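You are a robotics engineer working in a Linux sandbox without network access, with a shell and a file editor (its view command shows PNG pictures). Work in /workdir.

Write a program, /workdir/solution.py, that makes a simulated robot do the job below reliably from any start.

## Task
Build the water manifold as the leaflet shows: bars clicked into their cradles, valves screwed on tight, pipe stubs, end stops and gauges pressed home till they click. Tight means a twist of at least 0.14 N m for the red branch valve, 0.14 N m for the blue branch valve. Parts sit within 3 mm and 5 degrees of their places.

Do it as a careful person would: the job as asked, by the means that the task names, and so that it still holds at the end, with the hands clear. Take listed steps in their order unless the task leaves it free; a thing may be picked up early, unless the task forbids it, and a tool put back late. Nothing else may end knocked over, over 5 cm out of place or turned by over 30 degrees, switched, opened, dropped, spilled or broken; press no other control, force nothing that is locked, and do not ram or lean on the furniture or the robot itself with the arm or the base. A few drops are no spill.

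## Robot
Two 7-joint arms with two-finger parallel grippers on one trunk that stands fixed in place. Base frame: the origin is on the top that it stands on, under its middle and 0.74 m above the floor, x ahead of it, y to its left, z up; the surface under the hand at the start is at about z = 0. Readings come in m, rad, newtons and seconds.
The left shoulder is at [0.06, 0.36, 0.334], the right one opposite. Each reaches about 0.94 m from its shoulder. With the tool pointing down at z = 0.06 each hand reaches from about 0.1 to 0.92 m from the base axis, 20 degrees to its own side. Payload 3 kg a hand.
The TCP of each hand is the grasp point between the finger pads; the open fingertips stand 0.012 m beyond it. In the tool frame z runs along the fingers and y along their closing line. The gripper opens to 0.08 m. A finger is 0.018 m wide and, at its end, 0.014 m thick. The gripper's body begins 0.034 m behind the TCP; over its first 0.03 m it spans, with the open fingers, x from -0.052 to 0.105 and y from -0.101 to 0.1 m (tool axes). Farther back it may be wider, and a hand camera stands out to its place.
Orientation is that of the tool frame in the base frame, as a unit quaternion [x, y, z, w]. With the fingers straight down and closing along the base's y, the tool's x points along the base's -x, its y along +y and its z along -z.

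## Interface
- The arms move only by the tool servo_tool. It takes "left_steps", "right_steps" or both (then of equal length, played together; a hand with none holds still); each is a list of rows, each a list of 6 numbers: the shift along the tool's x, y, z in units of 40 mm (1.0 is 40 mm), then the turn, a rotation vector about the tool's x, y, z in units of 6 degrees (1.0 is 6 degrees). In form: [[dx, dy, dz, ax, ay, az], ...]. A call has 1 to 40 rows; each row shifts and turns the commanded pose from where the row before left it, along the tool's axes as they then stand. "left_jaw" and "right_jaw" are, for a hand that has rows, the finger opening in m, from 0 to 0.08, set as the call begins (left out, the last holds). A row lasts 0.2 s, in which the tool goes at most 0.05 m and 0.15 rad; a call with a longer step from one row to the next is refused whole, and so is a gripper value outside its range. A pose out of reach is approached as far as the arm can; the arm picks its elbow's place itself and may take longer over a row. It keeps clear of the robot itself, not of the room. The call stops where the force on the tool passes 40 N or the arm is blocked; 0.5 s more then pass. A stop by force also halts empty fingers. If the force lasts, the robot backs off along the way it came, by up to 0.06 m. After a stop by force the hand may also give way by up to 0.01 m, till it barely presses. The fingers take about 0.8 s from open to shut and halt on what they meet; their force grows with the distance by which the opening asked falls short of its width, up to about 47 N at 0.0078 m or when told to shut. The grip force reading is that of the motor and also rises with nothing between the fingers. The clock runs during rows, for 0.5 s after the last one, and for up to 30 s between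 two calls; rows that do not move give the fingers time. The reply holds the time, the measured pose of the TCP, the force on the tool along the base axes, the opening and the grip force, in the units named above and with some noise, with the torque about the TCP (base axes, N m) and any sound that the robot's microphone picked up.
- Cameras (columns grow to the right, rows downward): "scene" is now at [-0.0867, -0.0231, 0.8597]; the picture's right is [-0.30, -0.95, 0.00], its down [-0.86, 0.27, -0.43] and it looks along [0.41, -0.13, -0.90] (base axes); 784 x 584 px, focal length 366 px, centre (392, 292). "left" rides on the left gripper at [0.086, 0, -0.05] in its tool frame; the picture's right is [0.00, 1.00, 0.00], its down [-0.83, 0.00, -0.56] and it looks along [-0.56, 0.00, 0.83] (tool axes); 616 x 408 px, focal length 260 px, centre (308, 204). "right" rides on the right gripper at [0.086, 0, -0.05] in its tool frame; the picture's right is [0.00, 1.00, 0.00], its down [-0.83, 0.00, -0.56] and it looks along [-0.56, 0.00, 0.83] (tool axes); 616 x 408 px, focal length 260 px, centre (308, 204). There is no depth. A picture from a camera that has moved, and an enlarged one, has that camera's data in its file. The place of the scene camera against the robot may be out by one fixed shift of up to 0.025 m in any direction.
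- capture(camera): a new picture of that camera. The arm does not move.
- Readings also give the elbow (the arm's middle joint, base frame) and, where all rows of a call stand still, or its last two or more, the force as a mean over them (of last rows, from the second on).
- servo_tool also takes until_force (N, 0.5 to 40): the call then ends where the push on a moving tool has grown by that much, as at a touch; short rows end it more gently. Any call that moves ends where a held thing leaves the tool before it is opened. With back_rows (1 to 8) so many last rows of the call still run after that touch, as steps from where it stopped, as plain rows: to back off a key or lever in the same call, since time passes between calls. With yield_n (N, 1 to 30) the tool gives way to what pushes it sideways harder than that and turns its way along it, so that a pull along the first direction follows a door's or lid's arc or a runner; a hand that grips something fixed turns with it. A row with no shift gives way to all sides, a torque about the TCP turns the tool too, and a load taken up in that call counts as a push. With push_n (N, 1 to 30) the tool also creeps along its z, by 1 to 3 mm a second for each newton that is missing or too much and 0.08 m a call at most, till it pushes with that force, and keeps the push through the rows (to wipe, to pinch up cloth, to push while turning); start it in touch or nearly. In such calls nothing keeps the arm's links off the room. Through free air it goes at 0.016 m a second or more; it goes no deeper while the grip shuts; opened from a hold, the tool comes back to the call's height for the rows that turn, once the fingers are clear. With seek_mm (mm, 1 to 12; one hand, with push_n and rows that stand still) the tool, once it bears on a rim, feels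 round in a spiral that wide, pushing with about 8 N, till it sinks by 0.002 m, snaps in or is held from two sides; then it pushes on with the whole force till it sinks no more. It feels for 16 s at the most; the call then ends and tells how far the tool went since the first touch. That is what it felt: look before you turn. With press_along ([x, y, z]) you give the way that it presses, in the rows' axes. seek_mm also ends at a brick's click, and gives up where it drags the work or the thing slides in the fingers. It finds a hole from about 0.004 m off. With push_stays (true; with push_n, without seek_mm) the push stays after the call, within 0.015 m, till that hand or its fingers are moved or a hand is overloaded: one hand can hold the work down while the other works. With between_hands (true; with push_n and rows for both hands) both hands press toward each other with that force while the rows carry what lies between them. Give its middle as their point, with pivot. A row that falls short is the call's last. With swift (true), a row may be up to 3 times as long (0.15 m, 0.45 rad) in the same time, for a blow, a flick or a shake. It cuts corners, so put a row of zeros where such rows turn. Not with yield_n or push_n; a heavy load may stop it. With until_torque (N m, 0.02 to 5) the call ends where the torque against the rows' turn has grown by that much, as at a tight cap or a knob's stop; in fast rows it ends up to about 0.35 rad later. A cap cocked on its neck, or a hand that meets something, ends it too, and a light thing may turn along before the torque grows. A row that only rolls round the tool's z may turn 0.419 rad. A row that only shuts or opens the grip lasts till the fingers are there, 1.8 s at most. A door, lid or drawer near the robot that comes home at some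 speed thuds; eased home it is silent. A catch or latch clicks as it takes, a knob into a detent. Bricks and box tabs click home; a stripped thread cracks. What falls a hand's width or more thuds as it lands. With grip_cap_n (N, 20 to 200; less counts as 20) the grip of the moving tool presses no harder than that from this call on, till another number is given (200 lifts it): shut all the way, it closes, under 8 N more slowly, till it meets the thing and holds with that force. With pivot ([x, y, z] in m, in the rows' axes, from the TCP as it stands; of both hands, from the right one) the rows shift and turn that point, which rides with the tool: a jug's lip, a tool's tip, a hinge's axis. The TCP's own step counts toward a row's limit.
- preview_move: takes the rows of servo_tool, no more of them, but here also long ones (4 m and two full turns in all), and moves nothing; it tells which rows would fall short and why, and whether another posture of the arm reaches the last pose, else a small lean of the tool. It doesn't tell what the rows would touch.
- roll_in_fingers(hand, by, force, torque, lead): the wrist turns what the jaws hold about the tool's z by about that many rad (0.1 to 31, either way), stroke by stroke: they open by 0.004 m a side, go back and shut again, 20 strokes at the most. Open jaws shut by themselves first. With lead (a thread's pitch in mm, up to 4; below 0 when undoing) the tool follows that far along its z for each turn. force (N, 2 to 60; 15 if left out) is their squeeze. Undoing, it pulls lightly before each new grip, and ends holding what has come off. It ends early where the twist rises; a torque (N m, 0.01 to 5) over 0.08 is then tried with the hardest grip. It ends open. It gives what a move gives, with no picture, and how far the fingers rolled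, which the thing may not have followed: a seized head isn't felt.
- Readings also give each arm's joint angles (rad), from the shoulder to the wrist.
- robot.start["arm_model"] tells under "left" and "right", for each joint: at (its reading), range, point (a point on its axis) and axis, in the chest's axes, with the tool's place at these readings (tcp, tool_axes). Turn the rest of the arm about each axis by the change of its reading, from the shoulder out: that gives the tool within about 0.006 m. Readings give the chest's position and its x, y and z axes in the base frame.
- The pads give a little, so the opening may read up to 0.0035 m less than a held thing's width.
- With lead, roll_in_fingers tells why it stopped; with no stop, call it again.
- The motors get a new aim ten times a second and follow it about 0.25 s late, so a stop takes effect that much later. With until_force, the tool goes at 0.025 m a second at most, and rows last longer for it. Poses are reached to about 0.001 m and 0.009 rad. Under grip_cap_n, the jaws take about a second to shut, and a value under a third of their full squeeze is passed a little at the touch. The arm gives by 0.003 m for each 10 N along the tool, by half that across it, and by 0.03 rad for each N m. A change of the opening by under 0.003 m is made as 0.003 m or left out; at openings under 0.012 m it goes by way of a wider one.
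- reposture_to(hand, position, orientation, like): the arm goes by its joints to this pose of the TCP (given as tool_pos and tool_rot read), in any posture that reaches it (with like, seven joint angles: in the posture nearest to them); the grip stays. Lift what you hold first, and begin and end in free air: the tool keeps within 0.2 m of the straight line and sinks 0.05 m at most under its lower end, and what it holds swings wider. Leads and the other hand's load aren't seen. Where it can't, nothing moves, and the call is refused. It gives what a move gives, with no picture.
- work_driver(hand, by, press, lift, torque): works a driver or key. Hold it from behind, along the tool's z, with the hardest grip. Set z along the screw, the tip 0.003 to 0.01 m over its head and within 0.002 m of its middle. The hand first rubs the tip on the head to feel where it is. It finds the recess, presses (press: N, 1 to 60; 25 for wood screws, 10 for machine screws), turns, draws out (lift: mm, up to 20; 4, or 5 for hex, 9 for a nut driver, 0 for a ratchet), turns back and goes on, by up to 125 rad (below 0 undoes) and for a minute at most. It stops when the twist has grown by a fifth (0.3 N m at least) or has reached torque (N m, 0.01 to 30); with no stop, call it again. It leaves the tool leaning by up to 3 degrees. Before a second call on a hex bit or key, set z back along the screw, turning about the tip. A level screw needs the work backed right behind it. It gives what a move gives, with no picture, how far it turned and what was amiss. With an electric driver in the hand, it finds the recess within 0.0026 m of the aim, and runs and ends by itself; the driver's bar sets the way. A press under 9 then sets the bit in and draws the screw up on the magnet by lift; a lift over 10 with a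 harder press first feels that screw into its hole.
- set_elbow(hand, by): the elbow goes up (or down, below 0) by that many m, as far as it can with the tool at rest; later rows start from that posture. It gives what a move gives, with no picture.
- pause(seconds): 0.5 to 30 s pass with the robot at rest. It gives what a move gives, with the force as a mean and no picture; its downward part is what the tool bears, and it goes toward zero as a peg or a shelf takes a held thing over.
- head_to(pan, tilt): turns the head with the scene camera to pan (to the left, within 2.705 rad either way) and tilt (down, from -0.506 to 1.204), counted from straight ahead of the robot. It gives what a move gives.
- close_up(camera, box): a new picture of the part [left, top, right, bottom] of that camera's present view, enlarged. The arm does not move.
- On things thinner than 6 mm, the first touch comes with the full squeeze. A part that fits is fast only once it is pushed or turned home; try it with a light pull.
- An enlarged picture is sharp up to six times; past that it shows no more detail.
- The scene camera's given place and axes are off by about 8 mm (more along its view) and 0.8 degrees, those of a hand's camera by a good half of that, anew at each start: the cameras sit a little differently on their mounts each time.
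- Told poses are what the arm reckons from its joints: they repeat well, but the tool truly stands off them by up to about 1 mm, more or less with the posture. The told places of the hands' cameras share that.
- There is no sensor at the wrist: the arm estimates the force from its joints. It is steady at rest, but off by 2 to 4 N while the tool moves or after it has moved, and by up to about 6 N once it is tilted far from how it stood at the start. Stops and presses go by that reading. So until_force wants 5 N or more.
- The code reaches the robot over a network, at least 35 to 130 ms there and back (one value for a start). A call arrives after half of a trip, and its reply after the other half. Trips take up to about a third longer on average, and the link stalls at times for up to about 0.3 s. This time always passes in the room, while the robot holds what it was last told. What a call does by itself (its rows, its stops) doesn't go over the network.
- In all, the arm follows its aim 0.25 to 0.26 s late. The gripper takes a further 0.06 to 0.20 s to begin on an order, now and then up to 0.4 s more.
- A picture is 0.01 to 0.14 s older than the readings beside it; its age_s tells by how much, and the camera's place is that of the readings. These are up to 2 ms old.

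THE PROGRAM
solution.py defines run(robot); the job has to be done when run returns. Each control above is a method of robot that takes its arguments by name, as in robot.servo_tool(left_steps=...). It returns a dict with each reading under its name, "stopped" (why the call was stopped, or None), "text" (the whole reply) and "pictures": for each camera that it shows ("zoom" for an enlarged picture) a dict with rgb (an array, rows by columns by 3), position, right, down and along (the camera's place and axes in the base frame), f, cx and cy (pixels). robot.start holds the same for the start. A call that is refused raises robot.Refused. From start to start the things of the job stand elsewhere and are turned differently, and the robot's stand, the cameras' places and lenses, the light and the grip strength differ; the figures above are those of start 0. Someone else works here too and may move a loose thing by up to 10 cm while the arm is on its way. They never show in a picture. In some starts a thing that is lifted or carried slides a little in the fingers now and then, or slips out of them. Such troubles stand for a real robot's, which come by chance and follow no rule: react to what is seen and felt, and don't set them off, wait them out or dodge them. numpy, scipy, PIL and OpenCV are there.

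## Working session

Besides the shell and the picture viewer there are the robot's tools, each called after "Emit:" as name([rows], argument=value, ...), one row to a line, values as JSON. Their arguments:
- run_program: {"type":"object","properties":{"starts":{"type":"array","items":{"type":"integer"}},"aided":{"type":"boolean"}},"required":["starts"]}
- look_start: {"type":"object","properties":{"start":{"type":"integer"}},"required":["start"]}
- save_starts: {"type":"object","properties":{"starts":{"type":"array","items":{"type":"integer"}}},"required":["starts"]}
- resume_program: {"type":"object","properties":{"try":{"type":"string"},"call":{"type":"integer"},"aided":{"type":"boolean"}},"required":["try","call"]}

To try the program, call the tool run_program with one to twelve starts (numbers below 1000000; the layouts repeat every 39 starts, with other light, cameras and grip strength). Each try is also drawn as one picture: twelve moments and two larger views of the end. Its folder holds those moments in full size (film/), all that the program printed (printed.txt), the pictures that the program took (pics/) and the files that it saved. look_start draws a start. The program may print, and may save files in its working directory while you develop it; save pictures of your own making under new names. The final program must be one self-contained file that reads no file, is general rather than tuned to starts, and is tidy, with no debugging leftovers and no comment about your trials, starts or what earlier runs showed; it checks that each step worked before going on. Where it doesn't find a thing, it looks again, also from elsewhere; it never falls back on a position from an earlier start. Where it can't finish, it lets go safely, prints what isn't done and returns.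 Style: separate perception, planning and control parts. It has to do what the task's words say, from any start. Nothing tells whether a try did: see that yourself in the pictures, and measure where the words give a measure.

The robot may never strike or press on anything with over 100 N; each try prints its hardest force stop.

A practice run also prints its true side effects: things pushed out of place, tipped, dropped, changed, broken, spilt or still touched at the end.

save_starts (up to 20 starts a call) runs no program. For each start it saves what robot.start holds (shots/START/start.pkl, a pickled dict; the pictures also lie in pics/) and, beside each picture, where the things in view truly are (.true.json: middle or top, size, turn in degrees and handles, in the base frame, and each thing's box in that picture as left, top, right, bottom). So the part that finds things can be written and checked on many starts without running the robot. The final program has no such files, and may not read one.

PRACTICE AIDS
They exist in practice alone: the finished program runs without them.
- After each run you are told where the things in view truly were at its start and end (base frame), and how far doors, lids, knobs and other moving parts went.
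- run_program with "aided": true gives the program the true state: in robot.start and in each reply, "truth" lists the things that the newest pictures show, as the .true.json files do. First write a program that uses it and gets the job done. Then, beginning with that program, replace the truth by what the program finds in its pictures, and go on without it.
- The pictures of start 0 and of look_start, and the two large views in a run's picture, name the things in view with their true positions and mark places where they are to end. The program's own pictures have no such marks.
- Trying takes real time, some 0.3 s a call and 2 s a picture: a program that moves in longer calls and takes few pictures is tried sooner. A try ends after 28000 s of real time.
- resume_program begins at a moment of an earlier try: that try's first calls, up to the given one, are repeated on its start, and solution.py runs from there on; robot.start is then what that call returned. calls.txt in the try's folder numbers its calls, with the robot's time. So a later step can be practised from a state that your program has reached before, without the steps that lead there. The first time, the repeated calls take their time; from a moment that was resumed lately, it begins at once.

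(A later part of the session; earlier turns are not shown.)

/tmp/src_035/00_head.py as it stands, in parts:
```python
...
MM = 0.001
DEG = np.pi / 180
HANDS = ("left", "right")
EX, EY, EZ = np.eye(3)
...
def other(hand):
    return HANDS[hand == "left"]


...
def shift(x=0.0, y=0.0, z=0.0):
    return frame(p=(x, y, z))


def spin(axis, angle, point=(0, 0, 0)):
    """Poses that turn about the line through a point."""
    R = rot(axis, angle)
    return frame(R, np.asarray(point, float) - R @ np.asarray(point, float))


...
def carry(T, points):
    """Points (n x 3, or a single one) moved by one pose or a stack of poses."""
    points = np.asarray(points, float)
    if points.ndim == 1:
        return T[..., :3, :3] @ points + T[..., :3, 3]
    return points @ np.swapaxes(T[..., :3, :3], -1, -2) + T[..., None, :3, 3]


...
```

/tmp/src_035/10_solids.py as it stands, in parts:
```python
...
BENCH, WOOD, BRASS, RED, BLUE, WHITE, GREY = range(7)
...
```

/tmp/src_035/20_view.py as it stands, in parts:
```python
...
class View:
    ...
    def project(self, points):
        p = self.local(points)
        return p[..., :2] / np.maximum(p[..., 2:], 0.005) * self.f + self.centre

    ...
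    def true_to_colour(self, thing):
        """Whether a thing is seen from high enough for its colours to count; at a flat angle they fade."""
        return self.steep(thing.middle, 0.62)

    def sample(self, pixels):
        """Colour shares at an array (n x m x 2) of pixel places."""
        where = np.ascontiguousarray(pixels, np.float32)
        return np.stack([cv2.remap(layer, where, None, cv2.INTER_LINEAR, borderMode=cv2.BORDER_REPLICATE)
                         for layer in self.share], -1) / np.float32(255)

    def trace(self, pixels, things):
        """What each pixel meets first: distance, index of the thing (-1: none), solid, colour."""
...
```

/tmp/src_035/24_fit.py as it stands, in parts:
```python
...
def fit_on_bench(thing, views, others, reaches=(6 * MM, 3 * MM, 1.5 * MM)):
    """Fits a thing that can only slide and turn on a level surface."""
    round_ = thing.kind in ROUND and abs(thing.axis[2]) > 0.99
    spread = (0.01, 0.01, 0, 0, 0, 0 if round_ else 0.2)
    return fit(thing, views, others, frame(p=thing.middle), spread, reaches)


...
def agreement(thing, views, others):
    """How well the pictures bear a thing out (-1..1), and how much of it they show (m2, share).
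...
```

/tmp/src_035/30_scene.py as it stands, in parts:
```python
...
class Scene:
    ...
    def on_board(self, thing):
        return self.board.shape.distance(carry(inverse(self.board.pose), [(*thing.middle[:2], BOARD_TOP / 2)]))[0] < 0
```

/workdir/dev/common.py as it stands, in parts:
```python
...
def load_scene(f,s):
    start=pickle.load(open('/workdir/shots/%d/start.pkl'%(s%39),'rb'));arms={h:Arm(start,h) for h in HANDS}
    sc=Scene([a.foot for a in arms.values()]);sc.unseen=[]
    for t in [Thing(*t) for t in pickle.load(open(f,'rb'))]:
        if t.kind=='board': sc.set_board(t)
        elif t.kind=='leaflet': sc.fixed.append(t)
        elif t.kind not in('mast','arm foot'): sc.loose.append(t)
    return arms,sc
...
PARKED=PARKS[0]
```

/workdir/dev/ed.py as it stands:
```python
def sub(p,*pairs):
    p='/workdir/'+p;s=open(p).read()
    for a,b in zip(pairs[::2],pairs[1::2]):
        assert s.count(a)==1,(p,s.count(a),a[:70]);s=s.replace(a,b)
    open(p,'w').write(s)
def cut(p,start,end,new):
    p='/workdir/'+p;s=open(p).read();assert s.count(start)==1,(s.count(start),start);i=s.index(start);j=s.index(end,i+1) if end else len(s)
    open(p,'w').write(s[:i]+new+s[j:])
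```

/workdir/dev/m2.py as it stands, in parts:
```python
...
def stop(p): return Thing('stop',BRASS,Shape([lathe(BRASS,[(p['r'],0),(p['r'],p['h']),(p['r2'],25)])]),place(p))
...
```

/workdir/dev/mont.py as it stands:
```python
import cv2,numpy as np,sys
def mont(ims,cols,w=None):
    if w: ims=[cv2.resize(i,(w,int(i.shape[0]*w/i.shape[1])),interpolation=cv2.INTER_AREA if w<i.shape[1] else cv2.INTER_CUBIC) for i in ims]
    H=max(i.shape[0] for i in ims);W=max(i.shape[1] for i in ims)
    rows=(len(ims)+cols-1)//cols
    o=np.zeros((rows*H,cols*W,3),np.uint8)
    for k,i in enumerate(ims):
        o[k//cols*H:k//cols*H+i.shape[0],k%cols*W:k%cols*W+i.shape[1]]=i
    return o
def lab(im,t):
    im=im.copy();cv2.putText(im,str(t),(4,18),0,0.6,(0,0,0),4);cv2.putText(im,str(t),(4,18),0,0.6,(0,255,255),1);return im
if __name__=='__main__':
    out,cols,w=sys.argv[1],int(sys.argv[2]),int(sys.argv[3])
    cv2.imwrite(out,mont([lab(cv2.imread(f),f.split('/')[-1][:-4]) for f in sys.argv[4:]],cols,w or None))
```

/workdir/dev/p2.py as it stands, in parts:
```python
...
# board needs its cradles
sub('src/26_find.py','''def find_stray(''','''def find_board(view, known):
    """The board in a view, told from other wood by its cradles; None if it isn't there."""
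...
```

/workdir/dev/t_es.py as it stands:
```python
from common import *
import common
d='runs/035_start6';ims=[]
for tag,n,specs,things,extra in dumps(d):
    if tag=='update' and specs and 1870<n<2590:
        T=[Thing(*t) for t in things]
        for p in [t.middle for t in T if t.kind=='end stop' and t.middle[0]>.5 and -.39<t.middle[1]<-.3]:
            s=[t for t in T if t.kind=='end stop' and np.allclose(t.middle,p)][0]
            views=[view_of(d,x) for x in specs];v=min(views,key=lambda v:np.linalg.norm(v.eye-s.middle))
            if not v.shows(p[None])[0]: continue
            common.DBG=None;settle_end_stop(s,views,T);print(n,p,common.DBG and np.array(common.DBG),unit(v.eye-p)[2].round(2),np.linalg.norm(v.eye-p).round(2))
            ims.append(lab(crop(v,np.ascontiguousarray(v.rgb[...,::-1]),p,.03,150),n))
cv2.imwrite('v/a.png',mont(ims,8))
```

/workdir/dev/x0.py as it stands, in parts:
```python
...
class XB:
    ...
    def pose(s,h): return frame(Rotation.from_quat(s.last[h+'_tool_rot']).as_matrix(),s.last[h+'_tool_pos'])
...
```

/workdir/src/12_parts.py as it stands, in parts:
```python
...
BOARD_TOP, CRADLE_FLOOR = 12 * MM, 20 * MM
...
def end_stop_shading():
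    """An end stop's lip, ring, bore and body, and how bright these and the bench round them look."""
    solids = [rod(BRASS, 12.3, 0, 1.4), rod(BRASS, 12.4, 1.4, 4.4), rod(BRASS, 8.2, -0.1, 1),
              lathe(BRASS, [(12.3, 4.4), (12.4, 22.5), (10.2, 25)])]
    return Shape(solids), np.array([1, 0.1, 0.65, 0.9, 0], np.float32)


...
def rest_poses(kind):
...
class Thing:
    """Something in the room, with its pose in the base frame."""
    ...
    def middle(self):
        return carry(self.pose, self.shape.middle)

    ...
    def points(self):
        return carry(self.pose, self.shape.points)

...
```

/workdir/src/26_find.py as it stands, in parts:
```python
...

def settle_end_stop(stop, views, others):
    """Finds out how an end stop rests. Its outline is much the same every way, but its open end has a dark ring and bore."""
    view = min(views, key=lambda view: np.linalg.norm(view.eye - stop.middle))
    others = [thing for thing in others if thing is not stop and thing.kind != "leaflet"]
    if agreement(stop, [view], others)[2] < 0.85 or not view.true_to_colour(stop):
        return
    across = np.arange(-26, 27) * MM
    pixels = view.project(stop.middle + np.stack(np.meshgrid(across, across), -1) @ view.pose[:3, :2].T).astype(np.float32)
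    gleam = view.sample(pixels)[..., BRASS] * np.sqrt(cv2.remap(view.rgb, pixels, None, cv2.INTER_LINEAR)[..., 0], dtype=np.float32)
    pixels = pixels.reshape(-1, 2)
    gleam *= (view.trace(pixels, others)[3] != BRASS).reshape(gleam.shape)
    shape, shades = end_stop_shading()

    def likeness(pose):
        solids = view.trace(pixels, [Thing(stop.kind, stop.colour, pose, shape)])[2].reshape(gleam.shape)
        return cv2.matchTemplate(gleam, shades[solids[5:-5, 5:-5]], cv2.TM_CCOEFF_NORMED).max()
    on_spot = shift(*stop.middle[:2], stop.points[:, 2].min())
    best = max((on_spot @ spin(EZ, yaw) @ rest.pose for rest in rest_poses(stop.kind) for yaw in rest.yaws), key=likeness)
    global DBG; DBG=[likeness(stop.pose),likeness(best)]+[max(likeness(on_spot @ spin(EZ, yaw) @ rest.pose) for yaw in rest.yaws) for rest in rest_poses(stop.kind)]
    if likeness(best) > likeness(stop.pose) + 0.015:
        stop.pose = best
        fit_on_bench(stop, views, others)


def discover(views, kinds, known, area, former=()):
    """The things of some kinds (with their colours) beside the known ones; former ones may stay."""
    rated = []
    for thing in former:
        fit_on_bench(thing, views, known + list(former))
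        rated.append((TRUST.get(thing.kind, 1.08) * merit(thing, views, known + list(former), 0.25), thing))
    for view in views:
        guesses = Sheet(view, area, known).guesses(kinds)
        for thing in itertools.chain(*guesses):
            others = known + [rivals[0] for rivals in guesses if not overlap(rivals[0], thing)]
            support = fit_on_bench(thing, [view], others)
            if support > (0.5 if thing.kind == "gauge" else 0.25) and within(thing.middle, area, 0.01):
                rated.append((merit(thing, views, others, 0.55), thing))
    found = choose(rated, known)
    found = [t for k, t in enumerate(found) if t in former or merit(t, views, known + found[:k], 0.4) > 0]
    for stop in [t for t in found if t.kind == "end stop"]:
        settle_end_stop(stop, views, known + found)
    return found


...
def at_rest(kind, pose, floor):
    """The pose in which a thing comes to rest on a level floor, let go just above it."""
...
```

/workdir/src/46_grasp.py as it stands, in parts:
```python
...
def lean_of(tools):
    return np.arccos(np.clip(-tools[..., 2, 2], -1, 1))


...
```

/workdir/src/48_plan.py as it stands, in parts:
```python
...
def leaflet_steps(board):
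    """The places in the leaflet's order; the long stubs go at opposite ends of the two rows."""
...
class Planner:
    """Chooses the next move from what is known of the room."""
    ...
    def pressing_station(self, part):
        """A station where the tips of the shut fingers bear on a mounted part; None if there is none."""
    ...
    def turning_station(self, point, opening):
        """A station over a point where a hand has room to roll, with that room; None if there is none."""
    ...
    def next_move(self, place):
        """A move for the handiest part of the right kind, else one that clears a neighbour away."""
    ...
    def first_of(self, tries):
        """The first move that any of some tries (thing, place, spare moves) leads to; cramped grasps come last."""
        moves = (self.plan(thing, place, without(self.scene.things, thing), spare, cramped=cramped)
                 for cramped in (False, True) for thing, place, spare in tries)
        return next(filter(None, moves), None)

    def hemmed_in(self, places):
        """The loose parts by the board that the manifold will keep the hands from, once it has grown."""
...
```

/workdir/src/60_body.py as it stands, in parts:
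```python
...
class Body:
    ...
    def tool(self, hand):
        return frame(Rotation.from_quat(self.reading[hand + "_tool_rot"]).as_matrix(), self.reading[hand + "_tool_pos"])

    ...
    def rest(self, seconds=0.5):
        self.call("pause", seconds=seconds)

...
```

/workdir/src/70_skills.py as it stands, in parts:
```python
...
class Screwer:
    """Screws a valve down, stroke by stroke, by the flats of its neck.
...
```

View /workdir/v/a.png

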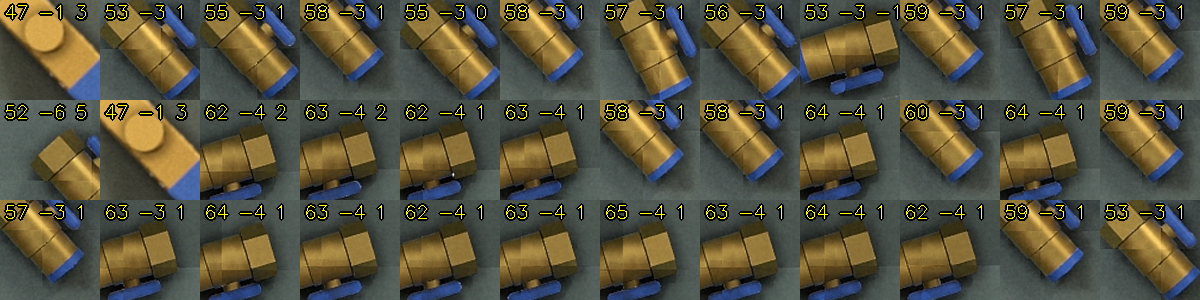

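```bash
cd /workdir && cat > /tmp/s.py <<'EOF'
import sys;sys.path.insert(0,'/workdir/dev')
from common import *
out=[o for f in glob.glob('/tmp/es_*.pkl') for o in pickle.load(open(f,'rb'))]
print(Counter(o[0] for o in out if o[3][1]<.72))
out=[o for o in out if o[3][1]>.66]
A=np.array([o[3] for o in out]);print(len(A),np.percentile(A[:,1],[0,1,3,10,50,100]))
print('upside',np.percentile(A[:,3]-A[:,2],[0,50,90,97,99,100]));print('lying',np.percentile(A[:,4]-A[:,2],[0,50,90,97,99,100]))
k=list(np.argsort(A[:,1])[:12])+list(np.argsort(-(A[:,3]-A[:,2]))[:12])+list(np.argsort(-(A[:,4]-A[:,2]))[:12])
cv2.imwrite('v/a.png',mont([lab(out[i][5],'%.0f %.0f %.0f'%(100*A[i,2],100*(A[i,3]-A[i,2]),100*(A[i,4]-A[i,2]))) for i in k],12))
EOF
python3 /tmp/s.py
```

```text
Counter({'runs/034_start24': 32, 'runs/034_start21': 28, 'runs/035_start33': 1})
211 [0.664 0.866 0.874 0.893 0.929 0.975]
upside [-0.137 -0.095 -0.071 -0.054 -0.048 -0.04 ]
lying [-0.119 -0.058 -0.029 -0.016 -0.009  0.012]
```

View /workdir/v/a.png

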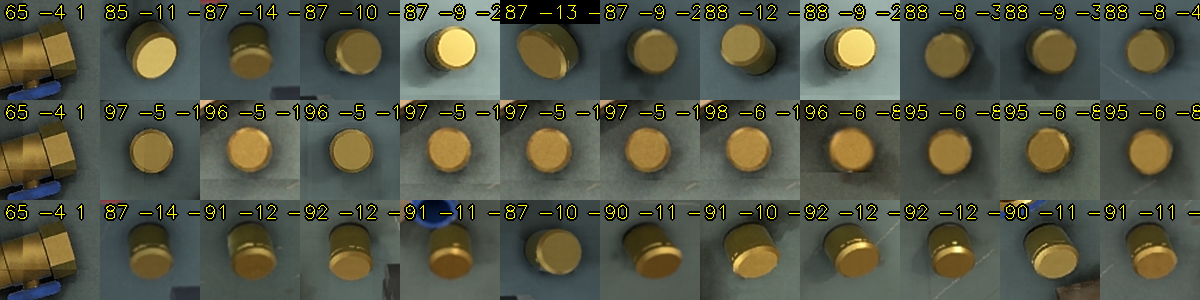

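```bash
cd /workdir && cat > /tmp/e.py <<'EOF'
import sys; sys.path.insert(0,'dev')
from ed import *
cut('src/26_find.py','def settle_end_stop(','def discover(','''def check_end_stop(stop, views, others):
    """Tells whether a thing looks like an end stop, and finds out how it rests.

    Its outline is much the same every way, but its open end has a dark ring and bore.
    """
    view = min(views, key=lambda view: np.linalg.norm(view.eye - stop.middle))
    others = [thing for thing in others if thing is not stop and thing.kind != "leaflet"]
    if agreement(stop, [view], others)[2] < 0.85 or not view.true_to_colour(stop):
        return True
    across = np.arange(-26, 27) * MM
    pixels = view.project(stop.middle + np.stack(np.meshgrid(across, across), -1) @ view.pose[:3, :2].T).astype(np.float32)
    level = cv2.remap(view.rgb[..., 0].astype(np.float32), pixels, None, cv2.INTER_LINEAR)
    gleam, pixels = view.sample(pixels)[..., BRASS] * np.sqrt(level), pixels.reshape(-1, 2)
    gleam *= (view.trace(pixels, others)[3] != BRASS).reshape(gleam.shape)
    shape, shades = end_stop_shading()

    def likeness(pose):
        solids = view.trace(pixels, [Thing(stop.kind, stop.colour, pose, shape)])[2].reshape(gleam.shape)
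        upside_down = pose[2, 2] < -0.9  # then it shows more shades than the pattern has
        return cv2.matchTemplate(gleam, shades[solids[5:-5, 5:-5]], cv2.TM_CCOEFF_NORMED).max() + 0.025 * upside_down
    on_spot = shift(*stop.middle[:2], stop.points[:, 2].min())
    best = max((on_spot @ spin(EZ, yaw) @ rest.pose for rest in rest_poses(stop.kind) for yaw in rest.yaws), key=likeness)
    if likeness(best) > likeness(stop.pose) + 0.015:
        stop.pose = best
        fit_on_bench(stop, views, others)
    return likeness(stop.pose) > 0.69


''')
sub('src/26_find.py','''    for stop in [t for t in found if t.kind == "end stop"]:
        settle_end_stop(stop, views, known + found)
    return found''','''    return [t for t in found if t.kind != "end stop" or check_end_stop(t, views, known + found)]''')
sub('dev/t_es.py','settle_end_stop(s,views,T);print(n,p,common.DBG and np.array(common.DBG),','r=check_end_stop(s,views,T);print(n,p,r,s.axis,')
EOF
python3 /tmp/e.py && python3 dev/t_es.py; cat dev/t_plan.py; cat dev/mkt.sh; cat dev/t_find.py
```

```text
1888 [ 0.528 -0.316  0.013] True [ 0. -0. -1.] 0.74 0.14
1963 [ 0.532 -0.317  0.013] True [ 0. -0. -1.] 1.0 0.37
1970 [ 0.53  -0.317  0.013] True [ 0. -0. -1.] 0.74 0.14
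2132 [ 0.548 -0.387  0.013] True [0. 0. 1.] 0.74 0.14
2152 [ 0.548 -0.352  0.013] True [ 0. -0. -1.] 0.9 0.16
2229 [ 0.549 -0.35   0.013] True [ 0. -0. -1.] 1.0 0.37
2235 [ 0.55  -0.348  0.013] True [0. 0. 1.] 0.9 0.16
2312 [ 0.55  -0.348  0.013] True [ 0. -0. -1.] 1.0 0.37
2318 [ 0.551 -0.347  0.013] True [0. 0. 1.] 0.91 0.16
2392 [ 0.551 -0.346  0.013] True [ 0. -0. -1.] 1.0 0.37
2399 [ 0.552 -0.345  0.013] True [0. 0. 1.] 0.62 0.12
2481 [ 0.551 -0.346  0.013] True [ 0. -0. -1.] 1.0 0.37
2487 [ 0.55  -0.349  0.013] True [ 0. -0. -1.] 0.9 0.16
2569 [ 0.55  -0.349  0.013] True [ 0. -0. -1.] 1.0 0.37
2575 [ 0.55  -0.348  0.013] True [ 0. -0. -1.] 0.9 0.16
from common import *
def scene_of(s):
    start=pickle.load(open('/workdir/shots/%d/start.pkl'%s,'rb'));arms={h:Arm(start,h) for h in HANDS}
    sc=Scene([a.foot for a in arms.values()]);sc.unseen=[]
    for t in [Thing(*t) for t in pickle.load(open('/workdir/v/scene%d.pkl'%s,'rb'))]:
        if t.kind=='board': sc.set_board(t)
        elif t.kind=='leaflet': sc.fixed.append(t)
        elif t.kind not in('mast','arm foot'): sc.loose.append(t)
    return arms,sc
def dry(arms,sc,only=None):
    post={h:PARKED for h in HANDS};P=Planner(arms,sc,post.get);P.postures=post;out=[]
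    places=leaflet_steps(sc.board)
    for t in list(P.hemmed_in(places)):
        m=P.plan(t,None,without(sc.things,t),1);out.append('HEM %s %s'%(t,m and round(m.cost)))
        if m: m.thing.pose=m.target
    for place in places:
        if only and place.part.kind not in only: continue
        for k in range(5):
            t0=time.time();m=P.next_move(place);dt=time.time()-t0
            if m is None: out.append('FAIL '+str(place.part));sc.mounted.append(place.part);break
            out.append('%s%s%s %d>%d c%.0f%s'%(m.pick.hand[0].upper(),{RED:'r',BLUE:'b'}.get(m.thing.colour,''),m.thing.kind[:2],round(lean_of(m.pick.tool)/DEG)*np.sign(m.pick.tool[2,0]),round(lean_of(m.drop.tool)/DEG)*np.sign(m.drop.tool[2,0]),m.cost,' t%.0f'%dt if dt>8 else '')+{'mount':'','carry':'~','slide':' SLIDE'}[m.way])
            P.postures[m.pick.hand]=m.drop.posture;P.postures[other(m.pick.hand)]=PARKED
            if m.way=='mount': sc.loose.remove(m.thing);sc.mounted.append(place.part);break
            m.thing.pose=m.target
    return out
if __name__=='__main__':
  for s in map(int,sys.argv[1:]):
    t0=time.time();out=dry(*scene_of(s),only=os.environ.get('ONLY','').split(',') if 'ONLY' in os.environ else None);print(s,round(time.time()-t0),' | '.join(out),flush=True)
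#!/bin/bash
# traced build; optional extra file
cd /workdir; cat src/*.py dev/trace.py $1 > solution.py; python3 -m pyflakes solution.py 2>/dev/null | head; python3 -c "import ast;ast.parse(open('solution.py').read())"
from common import *
def build(d):
    D,shots,cams=load_survey(d)
    sc=Scene([(0.06,.36,0),(0.06,-.36,0)]);W=[];N=[]
    for h in HANDS:
        c=cams[h];wide,near=shots[h];c.cast=colour_cast([x.picture for x in wide+near])
        vs=[c.view(x) for x in near+wide];board=Thing('board',WOOD,D['board'].copy())
        c.mount=calibrate(vs,board,sc.fixed);W+=vs[len(near):];N+=vs[:len(near)]
    sc.set_board(board);sc.set_leaflet(find_leaflet(W,board))
    return sc,W,N,D
def check(sc,s):
    for t in truth_of(s):
        kind=kind_of(t['name'])
        d,b=min([(np.linalg.norm(k.middle-t['centre']),k) for k in sc.loose if k.kind==kind]or[(9,None)],key=lambda a:a[0])
        if d>0.006 or abs(np.degrees(np.arccos(b.axis[2].clip(-1,1)))-t['tilt'])>15: print('   BAD',t['name'],t['centre'],t['tilt'],round(d,3))
if __name__=='__main__':
  ims=[]
  for d in sys.argv[1:]:
    s=int(d.split('start')[1]);t0=time.time();sc,W,N,D=build(d);t1=time.time()
    sc.update(W)
    extra=Counter((t.kind,t.colour) for t in sc.loose)-PARTS-Counter({('rack',WOOD):2})
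    print(s,len(sc.loose),'t',round(t1-t0,1),round(time.time()-t1,1),'missing',dict(sc.missing()),'extra',dict(extra),' '.join('%.2f'%agreement(p,W,sc.things)[0] for p in sc.loose))
    check(sc,s);ims.append(lab(draw(sc.things,400),s))
    pickle.dump([(t.kind,t.colour,t.pose) for t in sc.things],open('/workdir/v/scene%d.pkl'%s,'wb'))
  cv2.imwrite('/workdir/v/m%s.png'%s,mont(ims,2))
```

```bash
cd /workdir && cat > dev/t_plan.py <<'EOF'
from common import *
def scene_of(s):
    fs=sorted(glob.glob('/workdir/runs/03[3-9]_start%d/scene.pkl'%s)+glob.glob('/workdir/runs/0[4-9]?_start%d/scene.pkl'%s))
    return load_scene(fs[-1] if fs else '/workdir/v/scene%d.pkl'%s,s)
def dry(arms,sc,only=None):
    post={h:PARKED for h in HANDS};P=Planner(arms,sc,post.get);out=[]
    places=leaflet_steps(sc.board)
    for t in list(P.hemmed_in(places)):
        m=P.first_of([(t,None,1)]);out.append('HEM %s %s'%(t,m and round(m.cost)))
        if m: m.thing.pose=m.target
    for place in places:
        if only and place.part.kind not in only: continue
        for k in range(6):
            t0=time.time();m=P.next_move(place);dt=time.time()-t0
            if m is None: out.append('FAIL '+str(place.part));sc.mounted.append(place.part);break
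            if m.cost>12 or dt>8 or m.way=='slide' or m.grasp.slack<.012 or os.environ.get('V'):
              out.append('%s%s%s %d>%d c%.0f%s'%(m.pick.hand[0].upper(),{RED:'r',BLUE:'b'}.get(m.thing.colour,''),m.thing.kind[:2],round(lean_of(m.pick.tool)/DEG)*np.sign(m.pick.tool[2,0]),round(lean_of(m.drop.tool)/DEG)*np.sign(m.drop.tool[2,0]),m.cost,' t%.0f'%dt if dt>8 else '')+{'mount':'','carry':'~','slide':' SLIDE'}[m.way]+' CRAMP'*(m.grasp.slack<.012))
            post[m.pick.hand]=m.drop.posture;post[other(m.pick.hand)]=PARKED
            if m.way=='mount': sc.loose.remove(m.thing);sc.mounted.append(place.part);break
            m.thing.pose=at_rest(m.thing.kind,m.target,BOARD_TOP*sc.on_board(Thing(m.thing.kind,m.thing.colour,m.target)))
        else: out.append('LOOP '+str(place.part));sc.mounted.append(place.part)
        if place.part.kind=='valve':
            r=P.turning_station(carry(place.part.pose,Screwer.HEIGHT*EZ),Screwer.OPENING)
            if r is None or r[2]-r[1]<2.2: out.append('TURN %s %s'%(place.part.middle[:2],r and (r[0].hand,round((r[2]-r[1])/DEG))))
        elif not P.pressing_station(place.part): out.append('NOPRESS %s'%place.part)
    return out
if __name__=='__main__':
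  for s in map(int,sys.argv[1:]):
    t0=time.time();out=dry(*scene_of(s),only=os.environ.get('ONLY','').split(',') if 'ONLY' in os.environ else None);print(s,round(time.time()-t0),' | '.join(out),flush=True)
EOF
(timeout 570 python3 dev/t_plan.py 33 16 26 25 19 > /tmp/p1.txt 2>&1 & timeout 570 python3 dev/t_plan.py 30 31 38 34 35 > /tmp/p2.txt 2>&1; wait); cat /tmp/p1.txt /tmp/p2.txt
```

```text
33 132 HEM blue valve 10 | Rbba -15>-15 c9 t25~ | Lrva 39>-51 c6 t8~ | Lrva -15>-15 c7 t11~
16 107 HEM blue valve 9 | TURN [ 0.214 -0.28 ] ('left', 90) | Lrva 44>-46 c5 t9~ | Rrva 0>0 c12 t11~ | Ren 45>45 c13
26 95 HEM red valve None | Rbva -30>60 c12~ | TURN [ 0.214 -0.279] ('left', 90) | Ren 45>45 c13
25 98 Rbba -31>59 c13~ | Rbva 0>0 c5 t9~ | Rrva 0>0 c5 t14~ | Ren 15>15 c13
19 95 Lbba 0>0 c4 t11~ | Rbva -30>60 c15~ | Lrva 0>0 c7 t15~
30 88 HEM blue valve 7 | TURN [ 0.214 -0.28 ] ('left', 90) | Ren 45>45 c13
31 136 Rbba 30>30 c20 t16~ | Rbba 44>-46 c8 t15~ | Rbba 0>0 c5 t11 | Lrba 0>0 c11 t10 | Rbva 0>0 c5 t10~ | TURN [ 0.214 -0.28 ] ('left', 90) | Lrva 0>0 c5 t10~ | Ren 45>45 c14
38 90 Rbva 0>0 c4 t9~
34 132 Lrva 0>0 c5 t22~ | Lrva 44>-46 c5 t16~ | Lrva 30>30 c9 t11 | Lrva 0>0 c4 t10~
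```

```bash
cd /workdir && bash dev/mkt.sh && rm -rf /tmp/src_036 && cp -r src /tmp/src_036; (nohup timeout 3000 python3 dev/t_plan.py 35 0 1 2 3 4 5 6 7 8 9 10 11 12 13 15 17 18 20 21 22 23 24 27 28 29 32 36 37 > /tmp/p3.txt 2>&1 &)
```

```text
(no output)
```

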